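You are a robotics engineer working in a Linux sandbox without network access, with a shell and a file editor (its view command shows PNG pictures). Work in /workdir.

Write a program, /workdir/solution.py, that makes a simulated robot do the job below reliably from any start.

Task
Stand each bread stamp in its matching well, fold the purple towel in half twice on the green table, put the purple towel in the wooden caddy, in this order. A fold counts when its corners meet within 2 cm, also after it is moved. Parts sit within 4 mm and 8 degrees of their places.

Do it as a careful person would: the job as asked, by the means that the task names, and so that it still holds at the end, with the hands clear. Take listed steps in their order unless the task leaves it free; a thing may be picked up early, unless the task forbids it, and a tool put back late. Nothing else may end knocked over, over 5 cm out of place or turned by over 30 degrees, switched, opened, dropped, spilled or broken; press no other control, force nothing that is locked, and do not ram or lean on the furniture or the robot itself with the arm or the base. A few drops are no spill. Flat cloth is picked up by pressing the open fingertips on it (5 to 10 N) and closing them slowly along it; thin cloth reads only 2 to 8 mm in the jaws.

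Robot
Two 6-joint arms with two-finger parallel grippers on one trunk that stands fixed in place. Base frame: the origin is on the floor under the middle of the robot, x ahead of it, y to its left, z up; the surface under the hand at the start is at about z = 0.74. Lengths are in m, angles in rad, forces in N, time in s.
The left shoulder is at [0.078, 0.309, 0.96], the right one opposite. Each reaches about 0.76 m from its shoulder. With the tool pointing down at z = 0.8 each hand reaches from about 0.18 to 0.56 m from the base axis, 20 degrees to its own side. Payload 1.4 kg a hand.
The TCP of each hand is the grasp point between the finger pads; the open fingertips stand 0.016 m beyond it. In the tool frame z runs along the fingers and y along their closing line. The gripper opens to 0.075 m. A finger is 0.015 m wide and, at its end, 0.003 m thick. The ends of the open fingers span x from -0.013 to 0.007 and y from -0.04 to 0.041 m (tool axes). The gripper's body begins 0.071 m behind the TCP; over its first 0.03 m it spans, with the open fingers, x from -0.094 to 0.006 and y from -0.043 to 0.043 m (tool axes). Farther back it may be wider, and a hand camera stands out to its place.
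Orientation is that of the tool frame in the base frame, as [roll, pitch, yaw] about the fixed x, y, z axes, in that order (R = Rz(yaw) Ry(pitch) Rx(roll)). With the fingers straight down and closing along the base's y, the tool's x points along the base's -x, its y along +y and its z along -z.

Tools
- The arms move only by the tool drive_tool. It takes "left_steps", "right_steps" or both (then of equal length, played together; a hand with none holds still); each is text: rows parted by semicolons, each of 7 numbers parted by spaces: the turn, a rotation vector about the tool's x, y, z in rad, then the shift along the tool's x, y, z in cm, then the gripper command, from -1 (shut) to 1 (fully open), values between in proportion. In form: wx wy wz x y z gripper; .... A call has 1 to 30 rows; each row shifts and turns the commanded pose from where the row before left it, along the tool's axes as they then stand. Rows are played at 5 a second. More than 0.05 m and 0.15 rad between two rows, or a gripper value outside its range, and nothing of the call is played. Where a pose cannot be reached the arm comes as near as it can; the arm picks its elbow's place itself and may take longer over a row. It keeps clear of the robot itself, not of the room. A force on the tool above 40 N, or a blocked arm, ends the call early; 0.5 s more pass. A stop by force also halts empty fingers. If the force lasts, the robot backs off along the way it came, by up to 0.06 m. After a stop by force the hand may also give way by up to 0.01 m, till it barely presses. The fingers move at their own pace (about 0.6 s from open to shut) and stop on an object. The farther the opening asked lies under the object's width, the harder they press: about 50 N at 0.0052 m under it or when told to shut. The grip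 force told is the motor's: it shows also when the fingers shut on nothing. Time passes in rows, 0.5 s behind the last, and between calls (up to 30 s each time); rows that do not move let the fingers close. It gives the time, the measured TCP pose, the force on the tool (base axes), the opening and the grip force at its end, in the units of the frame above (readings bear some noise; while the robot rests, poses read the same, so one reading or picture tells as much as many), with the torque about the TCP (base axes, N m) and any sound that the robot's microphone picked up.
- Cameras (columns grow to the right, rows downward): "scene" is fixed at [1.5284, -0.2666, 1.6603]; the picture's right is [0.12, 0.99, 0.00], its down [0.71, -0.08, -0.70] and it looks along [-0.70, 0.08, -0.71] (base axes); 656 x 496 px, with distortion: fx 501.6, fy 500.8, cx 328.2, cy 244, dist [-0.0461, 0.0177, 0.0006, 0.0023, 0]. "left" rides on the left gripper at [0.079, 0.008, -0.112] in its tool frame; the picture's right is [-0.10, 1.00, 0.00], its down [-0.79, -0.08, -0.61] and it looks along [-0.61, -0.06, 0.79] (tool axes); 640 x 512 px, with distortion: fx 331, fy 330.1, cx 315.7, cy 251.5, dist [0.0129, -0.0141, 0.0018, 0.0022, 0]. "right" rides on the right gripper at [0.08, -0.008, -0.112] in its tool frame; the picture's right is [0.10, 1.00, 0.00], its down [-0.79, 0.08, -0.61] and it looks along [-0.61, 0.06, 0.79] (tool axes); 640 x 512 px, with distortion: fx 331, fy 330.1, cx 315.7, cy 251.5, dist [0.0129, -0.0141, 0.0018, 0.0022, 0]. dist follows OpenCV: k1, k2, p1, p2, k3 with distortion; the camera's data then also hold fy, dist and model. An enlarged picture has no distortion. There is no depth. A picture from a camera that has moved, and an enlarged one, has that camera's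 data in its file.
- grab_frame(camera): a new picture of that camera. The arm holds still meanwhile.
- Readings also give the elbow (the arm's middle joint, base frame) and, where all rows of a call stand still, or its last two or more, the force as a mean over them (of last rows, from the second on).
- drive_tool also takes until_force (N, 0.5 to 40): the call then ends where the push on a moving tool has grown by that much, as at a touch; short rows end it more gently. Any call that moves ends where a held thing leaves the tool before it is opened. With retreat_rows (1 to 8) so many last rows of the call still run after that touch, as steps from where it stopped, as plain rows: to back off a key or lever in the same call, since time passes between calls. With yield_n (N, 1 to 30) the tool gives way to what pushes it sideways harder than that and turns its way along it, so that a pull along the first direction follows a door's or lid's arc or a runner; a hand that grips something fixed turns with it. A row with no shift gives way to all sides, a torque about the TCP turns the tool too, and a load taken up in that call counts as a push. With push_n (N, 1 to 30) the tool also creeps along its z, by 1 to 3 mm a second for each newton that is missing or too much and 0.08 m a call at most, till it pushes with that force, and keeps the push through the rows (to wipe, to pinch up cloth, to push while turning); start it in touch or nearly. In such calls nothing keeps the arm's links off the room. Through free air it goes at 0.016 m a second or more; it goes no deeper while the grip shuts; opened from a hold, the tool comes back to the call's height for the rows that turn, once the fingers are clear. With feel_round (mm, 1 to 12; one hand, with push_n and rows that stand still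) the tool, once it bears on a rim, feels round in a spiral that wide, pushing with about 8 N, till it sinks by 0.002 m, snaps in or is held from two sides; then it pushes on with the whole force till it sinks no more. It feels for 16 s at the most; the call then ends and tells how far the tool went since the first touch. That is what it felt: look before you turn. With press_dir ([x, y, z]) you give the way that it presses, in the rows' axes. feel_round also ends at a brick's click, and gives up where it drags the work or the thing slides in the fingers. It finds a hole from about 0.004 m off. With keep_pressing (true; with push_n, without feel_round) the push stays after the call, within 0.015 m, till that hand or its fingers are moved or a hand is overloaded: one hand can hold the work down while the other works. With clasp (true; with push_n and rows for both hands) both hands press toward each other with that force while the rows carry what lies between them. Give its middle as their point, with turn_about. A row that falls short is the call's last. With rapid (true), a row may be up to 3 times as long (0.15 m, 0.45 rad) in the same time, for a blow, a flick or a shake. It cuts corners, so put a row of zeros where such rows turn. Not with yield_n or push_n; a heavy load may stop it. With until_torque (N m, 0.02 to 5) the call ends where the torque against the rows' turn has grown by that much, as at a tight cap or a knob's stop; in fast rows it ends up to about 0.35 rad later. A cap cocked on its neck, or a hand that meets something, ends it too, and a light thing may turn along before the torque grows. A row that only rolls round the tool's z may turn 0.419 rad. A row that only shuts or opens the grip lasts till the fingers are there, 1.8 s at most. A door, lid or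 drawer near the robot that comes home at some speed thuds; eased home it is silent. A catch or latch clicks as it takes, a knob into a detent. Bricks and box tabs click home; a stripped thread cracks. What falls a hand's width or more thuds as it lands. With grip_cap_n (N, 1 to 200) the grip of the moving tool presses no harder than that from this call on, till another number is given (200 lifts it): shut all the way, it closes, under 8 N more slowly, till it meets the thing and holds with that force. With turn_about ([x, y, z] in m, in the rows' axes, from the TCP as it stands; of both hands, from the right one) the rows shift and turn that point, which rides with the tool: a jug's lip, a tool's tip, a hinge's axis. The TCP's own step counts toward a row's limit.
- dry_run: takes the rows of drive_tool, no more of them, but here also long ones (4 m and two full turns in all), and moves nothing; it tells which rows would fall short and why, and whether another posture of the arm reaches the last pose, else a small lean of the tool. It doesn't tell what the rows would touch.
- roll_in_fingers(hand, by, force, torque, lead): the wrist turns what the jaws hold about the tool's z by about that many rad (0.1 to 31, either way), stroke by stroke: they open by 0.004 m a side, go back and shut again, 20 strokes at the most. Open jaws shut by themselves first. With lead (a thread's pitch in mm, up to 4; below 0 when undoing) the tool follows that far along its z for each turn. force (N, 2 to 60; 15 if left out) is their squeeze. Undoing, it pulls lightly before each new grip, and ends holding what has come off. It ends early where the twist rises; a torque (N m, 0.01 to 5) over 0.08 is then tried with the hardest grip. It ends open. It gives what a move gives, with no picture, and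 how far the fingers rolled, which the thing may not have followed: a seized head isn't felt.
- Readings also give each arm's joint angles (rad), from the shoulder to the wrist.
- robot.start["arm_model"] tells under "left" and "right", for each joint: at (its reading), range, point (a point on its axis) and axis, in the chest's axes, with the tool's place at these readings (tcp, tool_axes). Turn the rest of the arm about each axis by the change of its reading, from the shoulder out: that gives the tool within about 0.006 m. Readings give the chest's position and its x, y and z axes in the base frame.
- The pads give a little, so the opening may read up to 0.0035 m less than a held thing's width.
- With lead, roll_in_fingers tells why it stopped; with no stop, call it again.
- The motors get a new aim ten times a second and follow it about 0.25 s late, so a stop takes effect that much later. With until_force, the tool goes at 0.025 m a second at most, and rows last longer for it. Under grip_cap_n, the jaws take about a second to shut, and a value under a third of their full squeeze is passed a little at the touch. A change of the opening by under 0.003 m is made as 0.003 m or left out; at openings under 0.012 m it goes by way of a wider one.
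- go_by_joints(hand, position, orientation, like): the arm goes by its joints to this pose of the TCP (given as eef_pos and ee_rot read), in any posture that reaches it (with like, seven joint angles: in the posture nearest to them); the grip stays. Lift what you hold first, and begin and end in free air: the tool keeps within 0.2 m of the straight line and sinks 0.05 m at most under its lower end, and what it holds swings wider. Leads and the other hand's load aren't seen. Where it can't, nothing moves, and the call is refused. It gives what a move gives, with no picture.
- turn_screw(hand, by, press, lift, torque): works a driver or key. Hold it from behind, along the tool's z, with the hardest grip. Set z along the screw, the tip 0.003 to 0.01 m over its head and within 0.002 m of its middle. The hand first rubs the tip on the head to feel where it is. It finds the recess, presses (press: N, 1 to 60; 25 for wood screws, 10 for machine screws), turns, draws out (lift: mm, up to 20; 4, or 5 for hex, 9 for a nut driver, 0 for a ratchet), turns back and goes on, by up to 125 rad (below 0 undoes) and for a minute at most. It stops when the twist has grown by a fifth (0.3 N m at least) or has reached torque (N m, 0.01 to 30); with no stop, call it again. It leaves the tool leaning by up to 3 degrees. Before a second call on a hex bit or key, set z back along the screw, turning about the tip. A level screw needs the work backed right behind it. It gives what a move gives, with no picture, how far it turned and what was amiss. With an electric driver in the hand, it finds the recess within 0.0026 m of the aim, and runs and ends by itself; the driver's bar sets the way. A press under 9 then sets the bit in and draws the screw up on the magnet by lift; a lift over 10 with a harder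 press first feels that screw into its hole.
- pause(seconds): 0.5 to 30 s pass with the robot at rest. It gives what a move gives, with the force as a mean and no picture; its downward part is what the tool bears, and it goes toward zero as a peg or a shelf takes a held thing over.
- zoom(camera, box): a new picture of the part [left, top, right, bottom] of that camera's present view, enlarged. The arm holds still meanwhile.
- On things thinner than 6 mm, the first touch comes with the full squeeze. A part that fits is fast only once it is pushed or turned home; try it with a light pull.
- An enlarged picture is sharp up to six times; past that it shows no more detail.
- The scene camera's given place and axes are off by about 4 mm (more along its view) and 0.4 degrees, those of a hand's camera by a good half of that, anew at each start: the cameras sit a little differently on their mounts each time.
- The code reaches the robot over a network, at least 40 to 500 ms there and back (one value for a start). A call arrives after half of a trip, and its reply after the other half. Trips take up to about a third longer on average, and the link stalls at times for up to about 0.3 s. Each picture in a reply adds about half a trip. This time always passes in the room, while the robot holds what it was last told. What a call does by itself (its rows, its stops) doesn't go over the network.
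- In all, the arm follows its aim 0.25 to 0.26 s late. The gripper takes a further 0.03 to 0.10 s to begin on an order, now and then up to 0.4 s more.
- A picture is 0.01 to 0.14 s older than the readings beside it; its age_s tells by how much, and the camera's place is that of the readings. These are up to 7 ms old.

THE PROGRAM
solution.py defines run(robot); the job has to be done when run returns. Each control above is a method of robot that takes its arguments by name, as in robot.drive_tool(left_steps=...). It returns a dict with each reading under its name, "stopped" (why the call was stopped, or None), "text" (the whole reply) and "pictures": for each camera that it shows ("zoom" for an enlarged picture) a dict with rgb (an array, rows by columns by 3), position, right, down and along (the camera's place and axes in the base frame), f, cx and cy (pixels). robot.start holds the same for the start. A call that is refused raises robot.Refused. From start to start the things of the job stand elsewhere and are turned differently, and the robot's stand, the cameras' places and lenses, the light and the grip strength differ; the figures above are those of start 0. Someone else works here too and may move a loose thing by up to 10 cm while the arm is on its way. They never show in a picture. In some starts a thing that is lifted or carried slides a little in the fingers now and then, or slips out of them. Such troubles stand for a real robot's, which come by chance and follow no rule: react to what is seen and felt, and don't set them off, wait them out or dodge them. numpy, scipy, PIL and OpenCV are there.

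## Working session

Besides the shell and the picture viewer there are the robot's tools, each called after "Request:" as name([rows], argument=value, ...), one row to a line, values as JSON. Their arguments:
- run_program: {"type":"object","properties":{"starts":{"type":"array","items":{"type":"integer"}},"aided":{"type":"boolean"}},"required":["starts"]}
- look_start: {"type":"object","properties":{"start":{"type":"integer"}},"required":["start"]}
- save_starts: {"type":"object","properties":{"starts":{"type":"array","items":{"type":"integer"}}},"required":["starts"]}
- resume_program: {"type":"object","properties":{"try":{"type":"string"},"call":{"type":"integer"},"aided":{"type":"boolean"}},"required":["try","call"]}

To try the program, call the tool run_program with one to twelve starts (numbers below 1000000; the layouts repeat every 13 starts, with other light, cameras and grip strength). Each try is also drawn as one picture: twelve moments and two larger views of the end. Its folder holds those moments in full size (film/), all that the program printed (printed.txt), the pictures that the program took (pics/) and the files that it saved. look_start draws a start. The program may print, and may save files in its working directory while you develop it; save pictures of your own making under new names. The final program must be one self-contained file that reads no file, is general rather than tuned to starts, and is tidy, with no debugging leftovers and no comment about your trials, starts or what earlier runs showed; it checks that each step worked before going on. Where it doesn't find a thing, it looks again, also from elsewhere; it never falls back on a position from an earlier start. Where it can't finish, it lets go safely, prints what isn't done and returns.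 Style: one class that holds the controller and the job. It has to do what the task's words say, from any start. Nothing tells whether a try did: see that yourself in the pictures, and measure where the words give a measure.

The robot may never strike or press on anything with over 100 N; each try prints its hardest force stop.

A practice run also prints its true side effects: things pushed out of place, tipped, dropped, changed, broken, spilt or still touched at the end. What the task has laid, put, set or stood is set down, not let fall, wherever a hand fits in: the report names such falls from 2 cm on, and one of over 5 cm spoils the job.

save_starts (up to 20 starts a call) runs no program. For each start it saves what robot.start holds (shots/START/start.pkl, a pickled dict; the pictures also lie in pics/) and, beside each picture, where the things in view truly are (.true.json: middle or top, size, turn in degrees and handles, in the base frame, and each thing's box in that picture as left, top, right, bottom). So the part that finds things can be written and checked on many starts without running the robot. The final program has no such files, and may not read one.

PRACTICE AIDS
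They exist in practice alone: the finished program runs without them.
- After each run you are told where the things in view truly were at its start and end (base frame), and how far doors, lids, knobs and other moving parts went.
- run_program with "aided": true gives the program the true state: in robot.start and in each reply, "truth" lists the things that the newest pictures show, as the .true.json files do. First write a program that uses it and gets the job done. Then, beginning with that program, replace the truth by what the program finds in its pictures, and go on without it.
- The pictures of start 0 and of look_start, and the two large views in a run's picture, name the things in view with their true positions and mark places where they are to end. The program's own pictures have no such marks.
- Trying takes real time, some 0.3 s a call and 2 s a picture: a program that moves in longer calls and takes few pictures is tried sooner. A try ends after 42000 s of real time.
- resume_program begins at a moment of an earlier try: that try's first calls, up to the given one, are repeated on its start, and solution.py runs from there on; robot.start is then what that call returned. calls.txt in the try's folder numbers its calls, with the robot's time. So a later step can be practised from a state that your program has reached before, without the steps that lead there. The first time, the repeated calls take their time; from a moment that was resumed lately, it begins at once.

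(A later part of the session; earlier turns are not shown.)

```bash
cd /workdir; cat src/b_job.py; cat src/dev_tail.py; cat src/e94.py; cat src/e90.py; cat src/k.sh src/u.sh src/build.sh
```

```text
# ---------------------------------------------------------------- the controller and the job

class Job:
    def __init__(self, robot):
        self.robot, self.reading = robot, robot.start
        self.error = {hand: np.zeros(15) for hand in SIDE}
        self.aim = {hand: self.read_pose(hand) for hand in SIDE}
        self.goal = {hand: Step(*self.aim[hand], FULL_OPENING, 0.0) for hand in SIDE}
        self.trim = {hand: np.zeros(6) for hand in SIDE}
        self.scene_fix = np.eye(3), np.zeros(3)
        self.overview = self.caddy = self.board = self.table_corner = self.held = self.packet = None
        self.stamps = {}
        self.failed_grasps = {kind: [] for kind in range(len(WELLS))}

    # ---- moving

    def read_pose(self, hand):
        return np.array(self.reading[hand + "_eef_pos"]), Rotation.from_euler("xyz", self.reading[hand + "_ee_rot"]).as_matrix()

    def width(self, hand):
        return self.reading[hand + "_width"]

    def true_pose(self, hand, q):
        """Where the tool truly is when the joints read these angles."""
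        position, axes = pose_of(hand, q + self.error[hand][JOINTS])
        return position + self.error[hand][BASE], axes

    def joints(self, hand, position, axes):
        """What the joints read when the tool truly is at this pose."""
        return joints_of(hand, position - self.error[hand][BASE], axes, self.error[hand][JOINTS])[0]

    def pose(self, hand):
        """Where the tool truly is."""
        return self.true_pose(hand, joints_of(hand, *self.read_pose(hand))[0])

    def room(self, hand, position, axes):
        """The room to the limits of reach at a true pose; below 0 the pose can't be reached."""
        return joints_of(hand, position - self.error[hand][BASE], axes, self.error[hand][JOINTS])[1]

    def drive(self, plans, pace=0.045, **options):
        """Leads one hand or both through lists of steps; returns why the robot stopped, or None."""
        rows = {hand: [self.goal[hand]] for hand in plans}
        for stage in zip(*plans.values()):
            count = 1
            for hand, wish in zip(plans, stage):
                start = rows[hand][-1]
                end = start._replace(**{name: value for name, value in wish._asdict().items() if value is not None})
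                rows[hand].append(end)
                count = max(count, wish.rows or 1, np.linalg.norm(end.position - start.position) / pace + abs(end.push - start.push) / 4,
                            np.linalg.norm(turn_between(start.axes, end.axes)) / 0.135 + abs(end.push - start.push) / 7)
            for row in rows.values():
                row[-1:] = [between(*row[-2:], part) for part in np.linspace(0, 1, int(np.ceil(count)) + 1)[1:]]
        for hand, row in rows.items():
            if min(self.room(hand, step.position, step.axes) for step in row[1:]) < -0.02:
                raise Trouble(f"the {hand} hand can't reach that far")
        for first in range(1, len(row), 30):
            steps = {hand + "_steps": ";".join(self.row_to(hand, step) for step in row[first:first + 30]) for hand, row in rows.items()}
            self.reading = self.robot.drive_tool(**steps, **options)
            stop = self.reading["stopped"] or ("out of reach" if "out of reach" in self.reading["text"] else None)
            if stop:
                for hand in plans:
                    self.take_over(hand)
                lost = re.search(r"row (\d+).*left the tool", stop)
                index = min(first + int(lost[1]), len(row) - 1) if lost else None
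                if lost and all(row[index].opening for row in rows.values()):  # cloth has only brushed the open fingers
                    return self.drive({hand: row[index:] for hand, row in rows.items()}, pace, **options)
                return stop
        return None

    def lead(self, plans, pace=0.045):
        """Drives through steps that nothing should stop."""
        stop = self.drive(plans, pace)
        if stop:
            raise Trouble(f"a hand was stopped: {stop}")

    def row_to(self, hand, step):
        """The row that leads on to a step. To push down, the soft joints are aimed as far past it as they will yield."""
        q = self.joints(hand, step.position, step.axes) + self.trim[hand]
        if step.push:
            heights = np.array([fingertips(*self.true_pose(hand, q + 1e-4 * one))[2] for one in np.eye(7, 6)])
            q = q - step.push * (heights[:6] - heights[6]) / 1e-4 / JOINT_STIFFNESS
        (position, axes), (old_position, old_axes) = pose_of(hand, q), self.aim[hand]
        spin, shift = turn_between(old_axes, axes), position - old_position
        part = 1 / max(1, np.linalg.norm(spin) / 0.149, np.linalg.norm(shift) / 0.049)
        self.aim[hand], self.goal[hand] = (old_position + part * shift, old_axes @ turn(part * spin)), step
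        row = *(part * spin), *(100 * part * shift @ old_axes), 2 * step.opening / FULL_OPENING - 1
        return " ".join(f"{value:.5f}" for value in row)

    def take_over(self, hand):
        """Goes on from where the tool is, as the robot does after a stop."""
        self.aim[hand], self.trim[hand] = self.read_pose(hand), np.zeros(6)
        self.goal[hand] = Step(*self.pose(hand), self.goal[hand].opening, 0.0)

    def sweep(self, hand, start, end, count=None):
        """Steps that lead from one step to another by even turns of the joints."""
        first, last = self.joints(hand, *start[:2]), self.joints(hand, *end[:2])
        count = count or int(abs(last - first).max() / 0.25) + 1
        return [Step(*self.true_pose(hand, q), end.opening, end.push) for q in np.linspace(first, last, count + 1)[1:]]

    def swing(self, targets):
        """Sweeps of equal length that lead each hand to its target."""
        count = max(len(self.sweep(hand, self.goal[hand], target)) for hand, target in targets.items())
        return {hand: self.sweep(hand, self.goal[hand], target, count) for hand, target in targets.items()}

    def rest_pose(self, hand):
        position = np.array([0.24, 0.42 * SIDE[hand], 1.06])
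        return position, tool_axes(heading(position - shoulder(hand)), 0.3)

    def park(self, *hands):
        self.drive(self.swing({hand: Step(*self.rest_pose(hand), FULL_OPENING) for hand in hands}))

    # ---- looking

    def scene_view(self, point=None, width=None):
        """A picture from the scene camera: all of it, or enlarged to a level disc of this width around a point."""
        if point is None:
            picture = self.robot.grab_frame(camera="scene")["pictures"]["scene"]
        else:
            size = np.array(self.overview.image.shape[1::-1])
            rim = project(self.overview, point + width / 2 * np.array([level(angle) for angle in np.arange(16) * np.pi / 8]))
            half = min(1, (np.ptp(rim, axis=0) / size).max()) * size / 2
            middle = np.clip((rim.min(0) + rim.max(0)) / 2, half, size - half)
            picture = self.robot.zoom(camera="scene", box=[int(value) for value in (*(middle - half), *(middle + half))])["pictures"]["zoom"]
        view = make_view(picture)
        view.R, view.t = self.scene_fix[0] @ view.R, view.t + self.scene_fix[1]
        if point is None:
            self.overview = view
        return view

    def hand_view(self, hand):
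        view = make_view(self.robot.grab_frame(camera=hand)["pictures"][hand])
        position, axes = self.read_pose(hand)
        view.hand, view.joints = hand, joints_of(hand, position, axes)[0]
        view.mount = axes.T @ view.R, (view.t - position) @ axes
        view.R, view.t = self.hand_camera(view)
        return view

    def mounted(self, view):
        """The true axes and place, in the tool's frame, of the camera that took a hand's picture."""
        (axes, origin), error = view.mount, self.error[view.hand]
        return axes @ turn(error[CAMERA_TURN]), origin + axes @ error[CAMERA_SHIFT]

    def hand_camera(self, view):
        (position, axes), (mount_axes, mount_origin) = self.true_pose(view.hand, view.joints), self.mounted(view)
        return axes @ mount_axes, position + axes @ mount_origin

    def look_at(self, hand, point, distance, tilt=0.0, roll=0.0, swerve=0.0):
        """A hand's picture that has the point in the part that the fingers leave free."""
        for swerve, tilt, distance in product(swerve * np.linspace(1, 0, 6), np.arange(tilt, 1.2, 0.1), distance + np.arange(3) * 0.05):
            axes = tool_axes(heading(point - shoulder(hand)) + swerve, tilt, roll)
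            position = point - axes @ (distance * np.array([-0.34, 0, 0.94]) + [0.079, 0, -0.112])
            if position[2] > TABLE_Z + 0.15 and self.room(hand, position, axes) > 0.08:
                self.drive({hand: self.swing({hand: Step(position, axes, FULL_OPENING)})[hand] + [Step(rows=1)]})
                return self.hand_view(hand)
        raise Trouble(f"the {hand} hand has no view of {point.round(2)}")

    # ---- calibration

    def find_caddy(self):
        """Finds the caddy with the scene camera; returns the enlarged view of it."""
        axes, origin = find_rectangle(self.scene_view(), (WOOD, WHITE), (0.145, 0.14), TABLE_Z + 0.015)
        view, fits = self.scene_view(origin, 0.62), []
        for quarter in range(4):
            caddy = caddy_body(axes @ turn(quarter * np.pi / 2 * Z), origin)
            caddy.t = on_level(view, project(view, origin) + best_shift(view, caddy, 24)[0], TABLE_Z)
            align_flat([view], caddy, (14, 8, 4))
            fits.append((best_shift(view, caddy, 0)[1], caddy))
        score, self.caddy = max(fits, key=lambda fit: fit[0])
        if score < 0.45:
            raise Trouble("the caddy was not found")
        align_flat([view], self.caddy, (3, 2))
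        return view

    def calibrate(self):
        """Finds the errors of both arms and of the scene camera, and the caddy's place, from views of the caddy."""
        self.park(*SIDE)
        scene, sightings, finger_ends = self.find_caddy(), [], []
        self.fit_errors(sightings, finger_ends)
        for hand in (RIGHT, LEFT):
            views = [self.hand_view(hand)]
            for distance, tilt, roll in ((0.36, 0.0, 0.0), (0.3, 0.5, 0.8), (0.32, 0.4, -0.8)):
                views.append(self.look_at(hand, placed(self.caddy, 0.03 * Y), distance, tilt, roll))
                fit = align_camera(views[-1], self.caddy, 50)
                if fit.share > 0.5 and fit.count > 250:
                    spread = np.linalg.inv(fit.certainty) + np.diag(np.repeat([0.002, 0.0006], 3) ** 2)
                    sightings.append((views[-1], np.linalg.cholesky(np.linalg.inv(spread)).T))
                    self.fit_errors(sightings, finger_ends)
            pixels = fingertip_pixels(views)
            finger_ends += [(views[0], pixels)] * (pixels is not None)
            self.park(hand)
        if self.follow_caddy(self.scene_view(self.caddy.t, 0.62)) > 0:
            raise Trouble("the caddy has been moved")
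        if min(sum(view.hand == hand for view, _ in sightings) for hand in SIDE) < 2:
            raise Trouble("the hands' cameras don't see the caddy well")
        axes, origin = scene.R, scene.t
        shift, spin = self.fit_errors(sightings, finger_ends)
        self.caddy.R, self.caddy.t = spin @ self.caddy.R, self.caddy.t + shift
        align_camera(scene, self.caddy, 50, (0.01, 0.012))
        self.scene_fix = scene.R @ axes.T @ self.scene_fix[0], scene.t - origin + self.scene_fix[1]
        self.table_corner = near_right_corner(self.scene_view(), self.caddy.t)

    def fit_errors(self, sightings, finger_ends):
        """Fits the arms' errors to where the hands' cameras saw the caddy and their own fingers.

        Returns the shift and the turn of the caddy that go with them.
        """
        def residuals(values):
            self.error = {LEFT: values[:15], RIGHT: values[15:30]}
            shift, spin = np.array([*values[30:32], 0]), turn(values[32] * Z)
            misses = [values / np.r_[ERROR_SPREAD, ERROR_SPREAD, 0.015, 0.015, 0.006]]
            for hand in SIDE:  # pointing down ahead of its shoulder, a hand is within millimetres of where it reads
                ahead = shoulder(hand) + [0.34, 0, -0.11]
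                misses.append((self.true_pose(hand, joints_of(hand, ahead, tool_axes(0, 0))[0])[0] - ahead) / 0.004)
            for view, weight in sightings:
                axes, origin = self.hand_camera(view)
                misses.append(weight @ np.r_[turn_between(spin @ view.R, axes), origin - spin @ (view.t - self.caddy.t) - self.caddy.t - shift])
            for view, pixels in finger_ends:
                axes, origin = self.mounted(view)
                misses.append((project(Record(K=view.K, R=axes, t=origin), FINGER_ENDS) - pixels).ravel() / 0.5)
            return np.concatenate(misses)

        solution = least_squares(residuals, np.zeros(33), x_scale=0.01, loss="soft_l1", f_scale=2)
        self.fit_log = solution
        residuals(solution.x)
        for hand in SIDE:
            self.goal[hand] = Step(*self.true_pose(hand, joints_of(hand, *self.aim[hand])[0]), *self.goal[hand][2:])
        return np.array([*solution.x[30:32], 0]), turn(solution.x[32] * Z)

import builtins, os, pickle, time
np.set_printoptions(precision=4, suppress=True, linewidth=170)
def log(*a):
    with open('log.txt', 'a') as f: builtins.print(*a, file=f)
def things(r): return {t['name'] + ('_top' if 'top' in t else ''): t for t in r.get('truth', [])}
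def start_no(): return int(os.getcwd().split('start')[-1].split('_')[0])
class Spy:
    def __init__(s, robot): s.r = robot; s.start = robot.start; s.Refused = robot.Refused; s.truth = things(robot.start); s.n = 0; s.pics = []
    def __getattr__(s, name):
        def call(**kw):
            r = getattr(s.r, name)(**kw); s.n += 1; s.truth.update(things(r)); s.last = r
            x = [l for l in r['text'].split('\n') if not l.startswith(('left_', 'right_', 'chest', 'clock', 'left joints', 'right joints'))]
            if any(x) and name == "drive_tool": log('  TEXT', s.n, ' '.join(x)[:300])
            if 'out of reach' in r['text']: log('  ROWS', {k: str(v)[:300] for k, v in kw.items()}, r['text'])
            return r
        return call
class Dev(Job):
    def __init__(s, robot):
        super().__init__(Spy(robot))
    def drive(s, *a, **k):
        r = super().drive(*a, **k)
        if s.overview is not None: s.save()
        return r
    def show(s, *hands, tag=''):
        for h in hands:
            p, R = s.pose(h); g, G = s.goal[h][:2]
            dq = joints_of(h, *s.read_pose(h))[0] - joints_of(h, *s.aim[h])[0]
            log(tag, '#%d' % s.robot.n, h[0], 't', s.reading['clock'], p, 'err', ((p - g) * 1000).round(1), np.degrees(G @ turn_between(G, R)).round(1), 'dq', (dq * 1000).round(), 'F', s.reading[h + '_force'], 'w', s.width(h), s.reading[h + '_grip_force'])
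    def towel(s, tag=''):
        t = s.robot.truth['purple towel']
        C = np.array(t['own_corners']); D = np.linalg.norm(C[:, None] - C[None], axis=2)
        u = unit((np.array(t['centre']) - C.mean(0)) * [1, 1, 0]); a = turn(-0.62 * Z) @ u; rel = (C[:0:-1] - C[0]) @ np.array([a, -np.cross(a, Z), Z]).T
        if D.max() < 0.09: log('TOWEL', tag, '#%d' % s.robot.n, 'at', C[0].round(3), 'loop,closed,up', *(rel * 1000).round().astype(int), 'max', round(D.max() * 1000), 'top', t['top_z'], 'open', t['lies_open'])
        else: log('TOWEL', tag, '#%d' % s.robot.n, C.round(3).tolist(), '1-0, 2-3', *((C[[1, 2]] - C[[0, 3]]) * 1000).round().astype(int), 'top', t['top_z'], 'open', t['lies_open'])
        return C
    def save(s, name='state.pkl'):
        pickle.dump({k: v for k, v in s.__dict__.items() if k not in ('robot', 'reading', 'fit_log') and not k.startswith('overview')} | dict(goal={h: tuple(g) for h, g in s.goal.items()}, overview=Record(K=s.overview.K, R=s.overview.R, t=s.overview.t, image=np.zeros((*s.overview.image.shape[:2], 0)))), open('%03d_' % s.robot.n + name, 'wb'))
    def load(s, f):
        d = pickle.load(open(f, 'rb')); s.__dict__.update(d)
        s.goal = {h: Step(*g) for h, g in d['goal'].items()}; s.overview.image = np.zeros((496, 656, 0))
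    def z(s, p, w=0.6, tag=''):
        s.scene_view(np.array(p, float), w); return s.towel(tag)

def dry(j, plans):
    aim, goal = dict(j.aim), dict(j.goal)
    k = {h + '_steps': ';'.join(j.row_to(h, s._replace(opening=0.0)) for s in plans[h]) for h in plans}
    j.aim, j.goal = aim, goal
    return j.robot.dry_run(**k)
Dev.note = lambda s, **k: log('  note', '#%d' % s.robot.n, ' '.join(f'{a} {np.round(b, 4)}' for a, b in k.items()))
def _peek(s, p, tag, w=0.4):
    s.z(p, w, tag); log('    widths', s.width(LEFT), s.width(RIGHT))
Dev.peek = _peek
def _find_folded(s, *a, **k):
    P = Job.find_folded(s, *a, **k); s.towel('seen'); s.save(); return P
Dev.find_folded = _find_folded
def _bodies(s, without=None): return Job.bodies(s, without) + getattr(s, 'virtual', [])
Dev.bodies = _bodies
def fake_stamps(s):
    s.stamps = {}; s.virtual = [s.in_its_well(k) for k in range(5)]; s.board = board_body(s.caddy.R, placed(s.caddy, np.array([0.02, 0.21, 0])))
def _find_towel(s):
    T = Job.find_towel(s); C = s.towel('flat'); log('   found', T.middle, C.mean(0), heading(T.across), T.whole); return T
Dev.find_towel = _find_towel
def _calibrate(s):
    Job.calibrate(s); s.off = s.caddy.t - s.robot.truth['wooden caddy']['centre']; s.off[2] = 0; s.save()
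    log('CAL off', s.off, 'yaw', heading(s.caddy.R[:, 0]), 'corner', s.table_corner, 'chi', (s.fit_log.fun[39:] ** 2).mean().round(2), len(s.fit_log.fun), *[(s.error[h] * 1000).round().astype(int) for h in SIDE])
Dev.calibrate = _calibrate
def true_mid(s, kind):
    t = s.robot.truth.get(STAMP_NAMES[kind] + ' bread stamp')
    return (np.array(t['centre']) + s.off, t['tilt']) if t else (np.zeros(3), None)
def report(s, tag, stamp):
    c, tilt = true_mid(s, stamp.kind)
    log('   ', tag, '#%d' % s.robot.n, 't', s.reading['clock'], 'kind', stamp.kind, 'est-true', ((placed(stamp, 0.046 * Z) - c) * 1000).round(1), 'tilt', round(np.degrees(np.arccos(min(1, stamp.R[2, 2]))), 1), tilt, 'true-well', ((c - 0.046 * Z - s.well(stamp.kind)) * 1000).round(1), 'w', s.width(LEFT))
def keep(s, view, tag):
    v = Record(**{k: x for k, x in vars(view).items() if k not in ('chance', 'image')}, rgb=np.uint8(view.image.clip(0, 255).round()))
    pickle.dump(dict(view=v, truth=dict(s.robot.truth), off=getattr(s, 'off', None), caddy=s.caddy, board=s.board, stamps=s.stamps, held=s.held, pose=s.pose(LEFT), corner=s.table_corner), open('%03d_%s.view' % (s.robot.n, tag), 'wb'))
    return view
Dev.hand_view = lambda s, hand: keep(s, Job.hand_view(s, hand), hand)
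Dev.scene_view = lambda s, *a: keep(s, Job.scene_view(s, *a), 'scene')
def _survey(s):
    Job.survey(s); b = s.robot.truth['stamp board']
    log('SURVEY board', ((s.board.t - b['centre'] - s.off) * 1000).round(1), np.degrees(heading(s.board.R[:, 0])).round(1), b['yaw'] - 90)
    for st in s.stamps.values(): report(s, 'found', st)
    s.save()
Dev.survey = _survey
def _see_held(s, view, *a):
    st = Job.see_held(s, view, *a); report(s, 'held', st); return st
Dev.see_held = _see_held
def desc(A):
    az = heading(A[:, 1]) - np.pi / 2; return 'az %d tilt %d' % ((np.degrees(az) + 180) % 360 - 180, np.degrees(np.arctan2(A[:, 2] @ level(az), -A[2, 2])))
def _take(s, stamp, grasp):
    log('TAKE #%d' % s.robot.n, stamp.kind, 'cost %.2f' % grasp.cost, grasp.along, desc(grasp.step.axes), 'real %d' % (time.time() - T0)); Job.take(s, stamp, grasp)
Dev.take = _take
def _release(s, opening):
    k = s.held.kind; log('    release', desc(s.goal[LEFT].axes))
    try: Job.release(s, opening)
    finally:
        if k in s.stamps: report(s, 'SET', s.stamps[k])
    s.save()
Dev.release = _release
T0 = time.time()
def print(*a): log('PRINT', *a); builtins.print(*a)
def _settle(s, *a, **k):
    n = s.robot.n; Job.settle(s, *a, **k); log('    settle', s.robot.n - n, ((s.pose(LEFT)[0] - s.goal[LEFT].position) * 1000).round(1))
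Dev.settle = _settle
Dev.peek_hand = lambda s, tag: s.hand_view(LEFT) if getattr(s, 'verbose', 0) else None
def _raw(j, tag, p):
    if not getattr(j, 'verbose', 0): return
    h = min(SIDE, key=j.width); j.scene_view(np.array(p, float) + 0.08 * Y, 0.5); t = j.robot.truth['purple towel']; C = np.array(t['own_corners'])
    log(tag, '#%d' % j.robot.n, 'tip', ((j.tip(h) - j.off) * 1000).round(), *(C * 1000).round().astype(int), 'top', t['top_z'], 'w', j.width(h))
Dev.raw = _raw
P = dict(gap=0.048, out=0.01, at=0.072, rise=0.004, push=4, stages=3)
def next_trial():
    import fcntl
    lock = open('/workdir/trials.lock', 'w'); fcntl.flock(lock, fcntl.LOCK_EX)
    L = open('/workdir/trials.txt').read().strip().split('\n')
    open('/workdir/trials.txt', 'w').write('\n'.join(L[1:]) + '\n')
    P.update(eval('dict(' + L[0] + ')')); log('TRIAL', L[0])
def resumed(robot):
    j = Dev(robot); n = start_no()
    j.load('/workdir/runs/' + open('/workdir/points.txt').read().split('\n%d ' % n)[1].split()[0] + '_state.pkl')
    return j
def _attempt(s, step):
    log('=====', step.__name__, s.robot.n, 't', s.reading['clock'], 'real', round(time.time() - T0))
    if s.overview is not None: s.save()
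    return Job.attempt(s, step)
Dev.attempt = _attempt
P['d'] = (0, 0)
def _peek_both(s, spots):
    if not getattr(s, 'verbose', 0): return
    C = np.array(s.flat_corners) + s.off; a = unit((C[0] - C[1]) * [1, 1, 0]); m = (C[0] + C[1]) / 2
    log('RES pinch', [round(1000 * (spots[h] - m) @ a, 1) for h in SIDE], [round(1000 * (s.tip(h) - m) @ a, 1) for h in SIDE], [round(1000 * (s.tip(h) - m) @ np.cross(a, Z), 1) for h in SIDE], [s.width(h) for h in SIDE])
    for h in SIDE: s.hand_view(h)
Dev.peek = _peek_both
def _find_towel2(s):
    T = _find_towel(s); s.flat_corners = s.robot.truth['purple towel']['own_corners']; return T
Dev.find_towel = _find_towel2
def _raw3(j, tag, p):
    if tag == 'RES shut':
        h = min(SIDE, key=j.width); Dev.show0(j, h, tag='RES shut')
        if h == RIGHT: j.hand_view(h); j.scene_view(np.array(p, float), 0.25)
    if tag in ('RES B', 'RES over', 'RES low', 'RES down'):
        j.scene_view(np.array(p, float) + 0.05 * Y * (tag != 'RES B'), 0.45)
        C = np.array(j.robot.truth['purple towel']['own_corners']) + j.off
        if tag == 'RES B': log(tag, '#%d' % j.robot.n, *((C - p) * 1000).round().astype(int), 'tip', ((j.tip(RIGHT) - p) * 1000).round())
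        else: j.towel(tag)
Dev.raw = _raw3
Dev.show0 = Dev.show
def _show(j, h, tag=''):
    Dev.show0(j, h, tag='RES low %.2f' % tag)
    if h == RIGHT: j.hand_view(h)
Dev.show = _show
def run(robot):
    j = Dev(robot); j.calibrate(); fake_stamps(j)
    for step in (j.fold_lengthwise, j.fold_across, j.stow_towel):
        j.attempt(step)
    log('real', time.time() - T0)
class Lite(Job):
    def __init__(s, robot): super().__init__(Spy(robot))
    save, load, note = Dev.save, Dev.load, Dev.note
    def drive(s, *a, **k):
        r = super().drive(*a, **k)
        if s.overview is not None: s.save()
        return r
    def raw(s, *a, **k): pass
    peek = raw
    show = Dev.show
    def attempt(s, step):
        log('=====', step.__name__, s.robot.n, 't', s.reading['clock'], 'real', round(time.time() - T0)); return super().attempt(step)
    def hand_view(s, hand): return keep(s, super().hand_view(hand), hand)
    def scene_view(s, *a): return keep(s, super().scene_view(*a), 'scene')
    def take(s, stamp, grasp):
        log('TAKE #%d' % s.robot.n, stamp.kind, 'cost %.2f' % grasp.cost, grasp.along, desc(grasp.step.axes)); super().take(stamp, grasp)
    def calibrate(s):
        super().calibrate(); log('CAL', s.caddy.t, heading(s.caddy.R[:, 0]), s.table_corner, 'chi', (s.fit_log.fun[39:] ** 2).mean().round(2))
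def run(robot):
    j = Lite(robot); j.run(); log('real', time.time() - T0)
cd /workdir; date; for d in $(ls -dtr runs/* | tail -${1:-1}); do echo == $d; grep 'TOWEL seen\|TOWEL RES\|^RES\|PRINT\|TEXT\|cant\|up \[\|bite\|jut' $d/log.txt | sed 's/  */ /g; s/\[\[0.*\]\] 1-0/1-0/; s/ lean.*//; s/ note //;s/TOWEL seen//; s/TOWEL RES//; s/ at \[.*up / /; s/ top .*//; s/aside.*drawn/drawn/; s/miss.*jut/jut/; s/dq.*F/F/' | awk '{k=$0; sub(/^ *#[0-9]+/,"",k); if (k!=p) print; p=k}' | cut -c1-135; grep -A30 Traceback $d/printed.txt | grep -v '\^\|~~' | cut -c1-160 | tail -3; done
# compact log of the last N unaided runs
cd /workdir; date; for d in $(ls -dtr runs/* | tail -${1:-1}); do echo "== ${d#runs/} takes $(grep -c TAKE $d/log.txt) $(grep '^real' $d/log.txt)"; grep 'up \[\|PRINT\|TEXT\|bite\|jut' $d/log.txt | sed 's/  */ /g; s/ lean.*//; s/ note //; s/tail.*drawn/drawn/; s/miss.*angle/angle/' | cut -c1-130; grep -A30 Traceback $d/printed.txt | grep -v '\^\|~~' | cut -c1-160 | tail -3; done
#!/bin/sh
# build.sh experiment.py
cd /workdir/src; cat a_head.py a_stamps.py a_clear.py b_job.py $(ls c_*.py 2>/dev/null) dev_tail.py x_cloth.py "$1" > ../solution.py; python -c "import ast;ast.parse(open('../solution.py').read())"
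```

```bash
cd /workdir; sed -n 1,260p src/a_head.py
```

```text
"""Stands five bread stamps in their wells, folds a towel twice and lays it in the caddy.

Things are found by fitting their known shapes to the pictures. The caddy also serves as the
target against which the scene camera and the joints of both arms are calibrated.
Lengths are in m and angles in rad, in the base frame unless a comment says otherwise.
"""
import re
from collections import namedtuple
from contextlib import suppress
from itertools import product
from types import SimpleNamespace as Record

import cv2
import numpy as np
from scipy.optimize import least_squares
from scipy.spatial.transform import Rotation
from scipy.stats import theilslopes

X, Y, Z = np.eye(3)
TABLE_Z, TABLE_LENGTH = 0.74, 1.2

LEFT, RIGHT = "left", "right"
SIDE = {LEFT: 1, RIGHT: -1}
JOINT_RANGE = np.array([[-2.58, 3.01], [-1.53, 2.05], [0.04, 3.05], [-1.53, 1.53], [0.04, 3.1], [-2.05, 2.05]])
JOINT_STIFFNESS = np.array([80, 80, 80, 10, 10, 10])  # N m per rad
UPPER_ARM, FOREARM = 0.264, np.array([0.245, 0, 0.06])
WRIST_TO_TCP = np.array([0.044, 0, 0.1663])
FINGERTIP = np.array([-0.003, 0, 0.016])
FULL_OPENING = 0.075
CHEST_CLEAR = 0.188  # the least x of a wrist in front of the chest
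HAND = np.zeros(3), np.eye(3)  # the tool's pose in its own frame
FINGER_SECTIONS = ((0.016, -0.007, 0.003), (0.008, -0.012, 0.005), (0, -0.018, 0.007), (-0.01, -0.027, 0.01), (-0.02, -0.036, 0.013),
                   (-0.03, -0.047, 0.017), (-0.04, -0.06, 0.022), (-0.052, -0.094, 0.026), (-0.068, -0.094, 0.027))  # z, least x, thickness
FINGER_ENDS = np.array([[0.003, 0.04, 0.016], [0.003, -0.04, 0.016]])  # as a hand's camera sees them, in tool axes

# The five stamps and their wells go by their colours, from the largest to the smallest.
RED, YELLOW, WHITE, GREEN, BLUE, WOOD, TABLE, BOARD, GREY, PURPLE, SHADED_WOOD, SHADED_TABLE = range(12)
STAMP_NAMES = ("largest", "large", "medium", "small", "smallest")
HEAD_RADIUS = np.array([0.027, 0.0235, 0.02, 0.017, 0.014])
WELLS = np.array([[x, 0.101, 0.008] for x in (-0.1034, -0.0388, 0.0188, 0.0704, 0.1165)])
COMPARTMENT = 0.138, 0.096  # half the length and the breadth of the towel's place in the caddy
TOWEL_WIDTH, TOWEL_LENGTH, STRIP_LENGTH = 0.317, 0.46, 0.465
HOVER = 0.06  # how far from a stamp the open hand stops to look at it
OVERHANG = 0.0175  # how far a hem may jut past the table's edge and still stay level
HEM_INSET = {LEFT: 0.043, RIGHT: 0.046}  # how far from its hems the hands take the open towel
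MIDDLE_STRIPE = -0.005  # where the towel's middle stripe runs, across from its middle line
PINCHED_STRIPES = np.array([-0.084, -0.035, 0.025, 0.072])  # where the others run, from fingers that have lifted one even ridge

# Each colour as a chain of regressions on g = log(green), r = log(red) - g and b = log(blue) - g:
# mean and spread of g; mean, slope on g and spread of r; mean, slopes on g and r, spread of b.
COLOURS = np.float32([
    [3.48, 0.45, 1.30, -0.25, 0.15, -0.37, 0.08, -0.09, 0.12],
    [4.52, 0.45, 0.42, -0.28, 0.07, -1.43, -0.38, -1.64, 0.19],
    [4.89, 0.33, 0.11, -0.16, 0.05, -0.18, 0.00, -1.04, 0.05],
    [4.24, 0.45, -0.67, -0.19, 0.19, -0.85, 0.05, 0.16, 0.12],
    [3.81, 0.45, -0.37, -0.12, 0.17, 0.34, -0.07, -0.52, 0.08],
    [4.71, 0.40, 0.38, -0.33, 0.07, -0.67, -0.10, -1.12, 0.17],
    [5.05, 0.35, -0.25, 0.20, 0.08, -0.21, 0.15, 0.00, 0.07],
    [5.12, 0.22, 0.15, -0.22, 0.04, -0.37, 0.10, -1.57, 0.05],
    [3.65, 0.42, 0.06, 0.01, 0.07, -0.13, 0.05, -0.06, 0.09],
    [4.55, 0.45, 0.44, -0.35, 0.11, 0.40, -0.10, 0.59, 0.08],
    [3.60, 0.35, 0.36, 0.35, 0.16, -0.68, -0.08, 0.00, 0.10],
    [3.60, 0.40, -0.21, -0.16, 0.07, -0.30, 0.00, 0.00, 0.05]])


# A stage of a move: the TCP's pose, the jaws' opening, a downward push in N and the least number of
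# rows to take for it. What is None stays as it was.
Step = namedtuple("Step", "position axes opening push rows", defaults=[None] * 5)


# What an arm's readings miss: offsets of its joints, a shift of its base, and a turn and a shift of its camera.
JOINTS, BASE, CAMERA_TURN, CAMERA_SHIFT = slice(0, 6), slice(6, 9), slice(9, 12), slice(12, 15)
ERROR_SPREAD = np.r_[0.004, 0.004, 0.004, 0.06, 0.04, 0.05, np.repeat([0.05, 0.003], 3), 0.002, 0.002, 0.003]


class Trouble(Exception):
    """A step did not go as planned."""


# ---------------------------------------------------------------- geometry and kinematics

def turn(vector):
    return cv2.Rodrigues(np.asarray(vector, float))[0]


def turn_between(start, end):
    """The rotation vector, in the axes of start, that leads to end."""
    return Rotation.from_matrix(start.T @ end).as_rotvec()


def unit(vector):
    return vector / np.linalg.norm(vector, axis=-1, keepdims=True)


def heading(vector):
    return np.arctan2(vector[1], vector[0])


def level(angle):
    return np.array([np.cos(angle), np.sin(angle), 0])


def angle_between(start, end):
    """The turn about z that leads from one direction to another."""
    return heading(turn(-heading(start) * Z) @ end)


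def flat(point):
    return np.array([point[0], point[1], TABLE_Z])


def tool_axes(azimuth, tilt, roll=0.0):
    """Fingers down, then tilted to point toward the azimuth, then rolled about themselves."""
    return turn(azimuth * Z) @ turn(-tilt * Y) @ np.diag([-1.0, 1, -1]) @ turn(roll * Z)


def edge_axes(inward, lean, tilt):
    """Jaws closing across an edge; the fingers tilt along it and then lean to point inward."""
    along = np.cross(inward, Z)
    return turn(lean * along) @ tool_axes(heading(along), tilt)


def fingertips(position, axes):
    return position + axes @ FINGERTIP


def tips_at(point, axes, *rest, **named):
    """The step that brings the middle of the fingertips to a point."""
    return Step(point - axes @ FINGERTIP, axes, *rest, **named)


def between(start, end, part):
    position, opening, push = (old + part * (new - old) for old, new in
                               ((start.position, end.position), (start.opening, end.opening), (start.push, end.push)))
    return Step(position, start.axes @ turn(part * turn_between(start.axes, end.axes)), opening, push)


def shoulder(hand):
    return np.array([0.06, 0.3 * SIDE[hand], 0.96])


def pose_of(hand, q):
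    """The position and axes of the TCP at these joint angles."""
    side = SIDE[hand]
    axes = turn(-side * q[0] * Z)
    position = shoulder(hand) + axes @ (0.02 * X)
    for angle, link in ((q[1], UPPER_ARM * Z), (q[2] - np.pi / 2, FOREARM), (q[3], 0.074 * X)):
        axes = axes @ turn(angle * Y)
        position = position + axes @ link
    axes = axes @ turn(side * (q[4] - np.pi / 2) * Z) @ turn(-side * q[5] * X) @ turn(np.pi / 2 * Y)
    return position + axes @ WRIST_TO_TCP, axes


def joints_of(hand, position, axes, offsets=0):
    """The joint angles for one pose or many, and the room they leave to their limits (below 0: out of reach)."""
    x, y, z = np.moveaxis(position - axes @ WRIST_TO_TCP - shoulder(hand), -1, 0)
    (_, jaw_x, tool_x), (_, jaw_y, tool_y), (_, jaw_z, tool_z) = np.moveaxis(axes, (-2, -1), (0, 1))
    azimuth = np.arctan2(y, x)
    tool, jaw = (tool_x + 1j * tool_y) / np.exp(1j * azimuth), (jaw_x + 1j * jaw_y) / np.exp(1j * azimuth)
    lean = np.arcsin(np.clip(tool.imag, -1, 1))
    pitch = (np.arctan2(-tool_z, tool.real) + np.pi / 2) % (2 * np.pi) - np.pi / 2
    pitched = (jaw.real + 1j * jaw_z) * np.exp(1j * pitch)
    roll = np.arctan2(pitched.imag, jaw.imag * np.cos(lean) - pitched.real * np.sin(lean))
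    out, up = np.hypot(x, y) - 0.02 - 0.074 * np.cos(pitch), z + 0.074 * np.sin(pitch)
    span, fore = np.hypot(out, up), np.linalg.norm(FOREARM)
    bend = np.arccos(np.clip((span ** 2 - UPPER_ARM ** 2 - fore ** 2) / (2 * UPPER_ARM * fore), -1, 1))
    lift = np.arctan2(out, up) - np.arctan2(fore * np.sin(bend), UPPER_ARM + fore * np.cos(bend))
    elbow, side = bend + np.arctan2(FOREARM[2], FOREARM[0]), SIDE[hand]
    q = np.stack([-side * azimuth, lift, elbow, pitch - lift - elbow + np.pi / 2, np.pi / 2 + side * lean, -side * roll], -1) - offsets
    return q, np.minimum(10 * (UPPER_ARM + fore - span), np.minimum(q - JOINT_RANGE[:, 0], JOINT_RANGE[:, 1] - q).min(-1))


# ---------------------------------------------------------------- shapes
# A body has axes R and an origin t. It consists of cones (x, y, r0, z0, r1, z1, colour) around
# its z and of boxes (two corners, colour). Colour -1 marks a surface of no definite colour.

def lathe(x, y, profile, colours):
    return [(x, y, *profile[i], *profile[i + 1], colour) for i, colour in enumerate(colours)]


def caddy_body(axes, origin):
    cones = []
    for kind, ((x, y, floor), r) in enumerate(zip(WELLS, HEAD_RADIUS)):
        ring = [(r + 0.0043, floor), (r + 0.0043, 0.0246), (r + 0.003, 0.0247), (r + 0.0005, floor)]
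        cones += lathe(x, y, ring, [kind] * 3)
    x, y, wall, floor, top = 0.1448, 0.14, 0.0065, 0.008, 0.0288
    walls = [(-x, at, x, at + wall) for at in (-y, 0.062, y - wall)] + [(at, -y, at + wall, y) for at in (-x, x - wall)]
    boxes = [(-x, -y, 0, x, y, floor, SHADED_WOOD)]
    boxes += [(x0, y0, top - 1e-5, x1, y1, top, WOOD) for x0, y0, x1, y1 in walls]
    boxes += [(x0, y0, floor, x1, y1, top - 1e-5, SHADED_WOOD) for x0, y0, x1, y1 in walls]
    return Record(R=axes, t=origin, cones=np.array(cones), boxes=np.array(boxes))


def board_body(axes, origin):
    return Record(R=axes, t=origin, cones=np.zeros((0, 7)), boxes=np.array([[-0.16, -0.04, 0, 0.16, 0.04, 0.01, BOARD]]))


def beyond_body(corner):
    """All that lies past the table's near and left edges."""
    boxes = [[-9, -9, 0, 0, 9, 1e-4, -1], [-9, TABLE_LENGTH, 0, 9, 9, 1e-4, -1]]
    return Record(R=np.eye(3), t=corner, cones=np.zeros((0, 7)), boxes=np.array(boxes))


def stamp_profile(kind):
    """Radius and height along a stamp, from the ends of its pins to the end of its handle."""
    r = HEAD_RADIUS[kind]
    return np.array([(0, 0), (r - 0.002, 0.0001), (r - 0.002, 0.0099), (r, 0.01), (r, 0.0183), (r, 0.0256), (r, 0.0262),
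                     (0.0086, 0.036), (0.0132, 0.0697), (0.0124, 0.0864), (0.0067, 0.092), (0, 0.0921)])


def stamp_body(kind, axes, origin):
    cones = lathe(0, 0, stamp_profile(kind), [-1, -1, -1, WOOD, kind] + [WOOD] * 6)
    return Record(R=axes, t=origin, cones=np.array(cones), boxes=np.zeros((0, 7)), kind=kind)


def placed(body, points):
    return points @ body.R.T + body.t


def covers(body, points):
    """Whether these points lie over the base of the caddy or over the board."""
    return (abs((points - body.t) @ body.R[:, :2]) < body.boxes[0, 3:5]).all(-1)


def carried(body, start, end):
    """A body as it lies after its holder has moved from one pose to another."""
    spin = end[1] @ start[1].T
    return Record(**{**vars(body), "R": spin @ body.R, "t": end[0] + spin @ (body.t - start[0])})


# ---------------------------------------------------------------- pictures

def make_view(picture):
    """An undistorted picture with its camera (K, R, t) and each pixel's chance of each colour."""
    matrix = np.array([[picture["f"], 0, picture["cx"]], [0, picture.get("fy", picture["f"]), picture["cy"]], [0, 0, 1]])
    rgb = picture["rgb"]
    if picture.get("dist") is not None:
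        rgb = cv2.undistort(rgb, matrix, np.array(picture["dist"], float))
    image = cv2.GaussianBlur(rgb.astype(np.float32), (0, 0), 0.7)
    axes = Rotation.from_matrix(np.stack([picture[name] for name in ("right", "down", "along")], 1)).as_matrix()
    return Record(image=image, chance=colour_chances(image), K=matrix, R=axes, t=np.array(picture["position"], float))


def colour_chances(image):
    """How well each pixel suits each colour, from 0 to 1, after balancing the picture on the table's green."""
    red, green, blue = cv2.split(np.log(image + 6))
    tones = np.array([green, red - green, blue - green])
    table = (tones[0] > 4.3) & (tones[1] < -0.1) & (abs(tones[2] + 0.2) < 0.25)
    if table.mean() > 0.03:
        tones -= 0.7 * (np.median(tones[:, table], axis=1) - COLOURS[TABLE, [0, 2, 5]])[:, None, None]
    chance = []
    for g0, g_spread, r0, r_on_g, r_spread, b0, b_on_g, b_on_r, b_spread in COLOURS:
        g, r, b = tones[0] - g0, tones[1] - r0, tones[2] - b0
        miss = (g / g_spread) ** 2 + ((r - r_on_g * g) / r_spread) ** 2 + ((b - b_on_g * g - b_on_r * r) / b_spread) ** 2
        chance.append((1 + miss / 8) ** -4.5 / (g_spread * r_spread * b_spread) ** 0.7)
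    chance = np.array(chance) / sum(chance) * np.clip((image.max(2) - 8) / 20, 0, 1)
    chance[TABLE] += chance[SHADED_TABLE]
    chance[WOOD] += chance[SHADED_WOOD] + 0.3 * (chance[WHITE] + chance[BOARD] + chance[YELLOW])
    chance[SHADED_WOOD] = np.maximum(chance[WOOD], 0.6 * np.clip((70 - image.max(2)) / 30, 0, 1) * (tones[1] > 0.1))
    return chance
```

```bash
cd /workdir; grep -n 'RES low 0\|RES shut\|PRINT\|TEXT\|TOWEL\|hem \[' runs/188_start1040/log.txt | cut -c1-260; cat dev/vv.py; ls runs/188_start1040/*.view | head -60
```

```text
4:TOWEL flat #22 [[0.664, -0.215, 0.741], [0.353, -0.155, 0.742], [0.262, -0.606, 0.741], [0.573, -0.655, 0.715]] 1-0, 2-3 [-311   60    1] [-311   49   26] top 0.744 open 1.0
10:TOWEL flat #28 [[0.606, -0.119, 0.741], [0.295, -0.057, 0.742], [0.256, -0.508, 0.679], [0.513, -0.571, 0.741]] 1-0, 2-3 [-311   62    1] [-257   63  -62] top 0.746 open 0.98
23:TOWEL seen #41 [[0.289, -0.087, 0.741], [0.282, -0.09, 0.743], [0.306, -0.547, 0.743], [0.303, -0.549, 0.741]] 1-0, 2-3 [-7 -3  2] [3 2 2] top 0.756 open 0.52
25:TOWEL seen #42 [[0.289, -0.087, 0.741], [0.282, -0.09, 0.743], [0.306, -0.547, 0.743], [0.303, -0.549, 0.741]] 1-0, 2-3 [-7 -3  2] [3 2 2] top 0.756 open 0.52
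26:  note #44 rough [ 0.3788 -0.5567  0.74  ] side [ 0.2959 -0.5208  0.74  ] hem [ 0.3694 -0.5507  0.74  ] edge [ 0.3694 -0.6346  0.74  ]
33:TOWEL seen #51 [[0.301, -0.185, 0.741], [0.293, -0.187, 0.743], [0.299, -0.645, 0.739], [0.296, -0.645, 0.735]] 1-0, 2-3 [-8 -2  2] [3 0 4] top 0.756 open 0.52
34:  note #53 rough [ 0.3686 -0.6572  0.74  ] side [ 0.2906 -0.6172  0.74  ] hem [ 0.3626 -0.6512  0.74  ] edge [ 0.3626 -0.6346  0.74  ]
36:  note #57 rough [ 0.3686 -0.6572  0.74  ] side [ 0.2916 -0.6172  0.74  ] hem [ 0.3636 -0.6502  0.74  ] edge [ 0.3636 -0.6333  0.74  ]
38:RES low 0.65 #59 r t 125.5 [ 0.3528 -0.615   0.7441] err [2.3 0.1 0.5] [-0.4  0.2 -0.2] dq [  6.  -9.  10. -18.   4.  16.] F [-2.5, 7.1, 1.6] w 0.0722 0.1
39:RES shut #62 r t 129.8 [ 0.3526 -0.6285  0.7417] err [  2.1  12.1 -10.7] [ 3.   1.1 -0.7] dq [ 12.  20.  24. -15. -13.  32.] F [1.4, 0.4, -0.4] w 0.0464 37.5
40:PRINT Stopped: the towel is not in the fingers.
41:TOWEL seen #68 [[0.3, -0.193, 0.741], [0.293, -0.195, 0.743], [0.3, -0.65, 0.731], [0.297, -0.649, 0.728]] 1-0, 2-3 [-7 -2  2] [ 3 -1  3] top 0.756 open 0.52
42:  note #70 rough [ 0.3716 -0.665   0.74  ] side [ 0.2925 -0.6255  0.74  ] hem [ 0.3647 -0.655   0.74  ] edge [ 0.3647 -0.6347  0.74  ]
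44:  note #74 rough [ 0.3716 -0.665   0.74  ] side [ 0.2925 -0.6255  0.74  ] hem [ 0.3647 -0.654   0.74  ] edge [ 0.3647 -0.6336  0.74  ]
46:RES low 0.65 #76 r t 154.5 [ 0.354  -0.6132  0.7436] err [1.3 2.  0.1] [-0.6  0.3 -0.2] dq [  7. -21.  36. -37.   7.  19.] F [-1.8, 4.2, 0.9] w 0.0722 0.0
47:RES shut #79 r t 158.9 [ 0.3542 -0.626   0.7408] err [  1.6  14.7 -11.6] [ 3.4  1.2 -1. ] dq [ 12.  12.  47. -27. -16.  40.] F [1.2, 0.4, 0.5] w 0.0491 37.1
48:PRINT Stopped: the towel is not in the fingers.
49:TOWEL seen #85 [[0.3, -0.202, 0.741], [0.293, -0.205, 0.743], [0.301, -0.645, 0.713], [0.299, -0.641, 0.71]] 1-0, 2-3 [-7 -3  2] [ 2 -4  3] top 0.756 open 0.5
56:TOWEL seen #92 [[0.301, -0.195, 0.741], [0.294, -0.198, 0.743], [0.294, -0.643, 0.739], [0.291, -0.643, 0.737]] 1-0, 2-3 [-7 -3  2] [3 0 2] top 0.756 open 0.51
57:  note #94 rough [ 0.3687 -0.6674  0.74  ] side [ 0.2876 -0.627   0.74  ] hem [ 0.3595 -0.6504  0.74  ] edge [ 0.3595 -0.634   0.74  ]
59:  note #98 rough [ 0.3687 -0.6674  0.74  ] side [ 0.2886 -0.627   0.74  ] hem [ 0.3605 -0.6494  0.74  ] edge [ 0.3605 -0.6339  0.74  ]
61:RES low 0.63 #100 r t 196.4 [ 0.348  -0.6149  0.7457] err [ 0.3 -0.3  2. ] [-0.9  0.1 -0.1] dq [  2. -23.  30. -29.   7.  11.] F [-2.4, 7.8, 2.7] w 0.0718 0.1
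62:RES shut #103 r t 200.7 [ 0.3503 -0.6407  0.7601] err [ 2.6 -0.5  7.6] [-0.9 -0.8 -0.4] dq [  2. -43.  50. -37.  -7.  11.] F [-0.7, 3.1, 1.9] w 0.0023 50.0
66:TOWEL seen #113 at [ 0.302 -0.195  0.741] loop,closed,up [-9 -4  5] [-11  -1   0] [ 2 -7  1] max 15 top 0.764 open 0.27
68:TOWEL seen #114 at [ 0.302 -0.195  0.741] loop,closed,up [-9 -4  5] [-11  -1   0] [ 2 -7  1] max 15 top 0.764 open 0.27
73:TOWEL seen #120 at [ 0.321 -0.246  0.741] loop,closed,up [-8 -4  5] [-11   0   0] [ 2 -6  2] max 15 top 0.764 open 0.27
75:TOWEL seen #121 at [ 0.321 -0.246  0.741] loop,closed,up [-8 -4  5] [-11   0   0] [ 2 -6  2] max 15 top 0.764 open 0.27
76:  note #123 rough [ 0.3046 -0.1838  0.74  ] side [ 0.3576 -0.2585  0.74  ] hem [ 0.3033 -0.2118  0.74  ] edge [ 0.2716 -0.2118  0.74  ]
83:TOWEL seen #130 at [ 0.271 -0.222  0.741] loop,closed,up [-8 -4  5] [-11   0   0] [ 3 -7  2] max 16 top 0.764 open 0.27
84:  note #132 rough [ 0.2643 -0.159   0.74  ] side [ 0.3077 -0.238   0.74  ] hem [ 0.2593 -0.185   0.74  ] edge [ 0.2711 -0.185   0.74  ]
93:TOWEL seen #142 at [ 0.267 -0.223  0.741] loop,closed,up [-8 -4  5] [-11   1   0] [ 3 -6  2] max 16 top 0.764 open 0.27
94:  note #144 rough [ 0.2625 -0.1606  0.74  ] side [ 0.3059 -0.239   0.74  ] hem [ 0.2555 -0.1862  0.74  ] edge [ 0.2718 -0.1862  0.74  ]
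98:RES low 0.27 #147 l t 295.0 [ 0.2917 -0.1816  0.7476] err [-3.1 -2.6  5.1] [-0.3  0.8 -0.2] dq [  3.  -9. -10.  19. -14.   6.] F [-1.2, -0.1, 1.5] w 0.0722 0.6
99:RES shut #149 l t 299.0 [ 0.2706 -0.1819  0.7624] err [ 2.6 -2.9  4.6] [-0.2 -1.5 -0. ] dq [  4.  -1. -10.  -1.  24.  -6.] F [-0.5, 1.3, 1.3] w 0.0039 39.3
100:TOWEL RES over #152 at [ 0.574 -0.027  1.033] loop,closed,up [-9  2 20] [-8  5 13] [-2 -5  4] max 22 top 1.053 open 0.1
101:TOWEL RES low #154 at [0.436 0.048 0.841] loop,closed,up [-7 -4 19] [-9 -1 13] [ 2 -6  3] max 21 top 0.86 open 0.19
102:TOWEL RES down #156 at [ 0.386 -0.003  0.777] loop,closed,up [-8 -4 20] [-8  0 14] [ 2 -8  4] max 22 top 0.797 open 0.26
103:TOWEL seen #159 at [ 0.375 -0.004  0.749] loop,closed,up [-8 -8  5] [-10  -3   2] [ 0 -7  1] max 12 top 0.772 open 0.27
"""python dev/vv.py cols scale run,n,n run,n : saved views"""
import sys, glob, pickle, numpy as np, cv2
cols, scale, tiles = int(sys.argv[1]), float(sys.argv[2]), []
for a in sys.argv[3:]:
    run, *ns = a.split(',')
    for n in ns:
        im = pickle.load(open(glob.glob('/workdir/runs/%s*/%03d_*.view' % (run, int(n)))[0], 'rb'))['view'].rgb
        im = cv2.resize(im, (int(640 * scale), int(512 * scale)), interpolation=cv2.INTER_AREA).copy(); cv2.putText(im, run[-4:] + ' ' + n, (4, 16), 0, 0.5, (255, 255, 0)); tiles.append(im)
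while len(tiles) % cols: tiles.append(tiles[0] * 0)
cv2.imwrite('/workdir/v/a.png', np.vstack([np.hstack(tiles[i:i + cols]) for i in range(0, len(tiles), cols)])[..., ::-1])
runs/188_start1040/002_scene.view
runs/188_start1040/003_scene.view
runs/188_start1040/004_right.view
runs/188_start1040/006_right.view
runs/188_start1040/008_right.view
runs/188_start1040/010_right.view
runs/188_start1040/012_left.view
runs/188_start1040/014_left.view
runs/188_start1040/016_left.view
runs/188_start1040/018_left.view
runs/188_start1040/020_scene.view
runs/188_start1040/021_scene.view
runs/188_start1040/022_scene.view
runs/188_start1040/028_scene.view
runs/188_start1040/030_left.view
runs/188_start1040/031_right.view
runs/188_start1040/036_left.view
runs/188_start1040/037_right.view
runs/188_start1040/041_scene.view
runs/188_start1040/042_scene.view
runs/188_start1040/044_right.view
runs/188_start1040/051_scene.view
runs/188_start1040/053_right.view
runs/188_start1040/055_right.view
runs/188_start1040/057_right.view
runs/188_start1040/060_right.view
runs/188_start1040/063_right.view
runs/188_start1040/064_scene.view
runs/188_start1040/068_scene.view
runs/188_start1040/070_right.view
runs/188_start1040/072_right.view
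runs/188_start1040/074_right.view
runs/188_start1040/077_right.view
runs/188_start1040/080_right.view
runs/188_start1040/081_scene.view
runs/188_start1040/085_scene.view
runs/188_start1040/092_scene.view
runs/188_start1040/094_right.view
runs/188_start1040/096_right.view
runs/188_start1040/098_right.view
runs/188_start1040/101_right.view
runs/188_start1040/104_right.view
runs/188_start1040/105_scene.view
runs/188_start1040/108_right.view
runs/188_start1040/109_scene.view
runs/188_start1040/113_scene.view
runs/188_start1040/114_scene.view
runs/188_start1040/120_scene.view
runs/188_start1040/121_scene.view
runs/188_start1040/123_left.view
runs/188_start1040/130_scene.view
runs/188_start1040/132_left.view
runs/188_start1040/142_scene.view
runs/188_start1040/144_left.view
runs/188_start1040/145_scene.view
runs/188_start1040/152_scene.view
runs/188_start1040/154_scene.view
runs/188_start1040/156_scene.view
runs/188_start1040/159_scene.view
```

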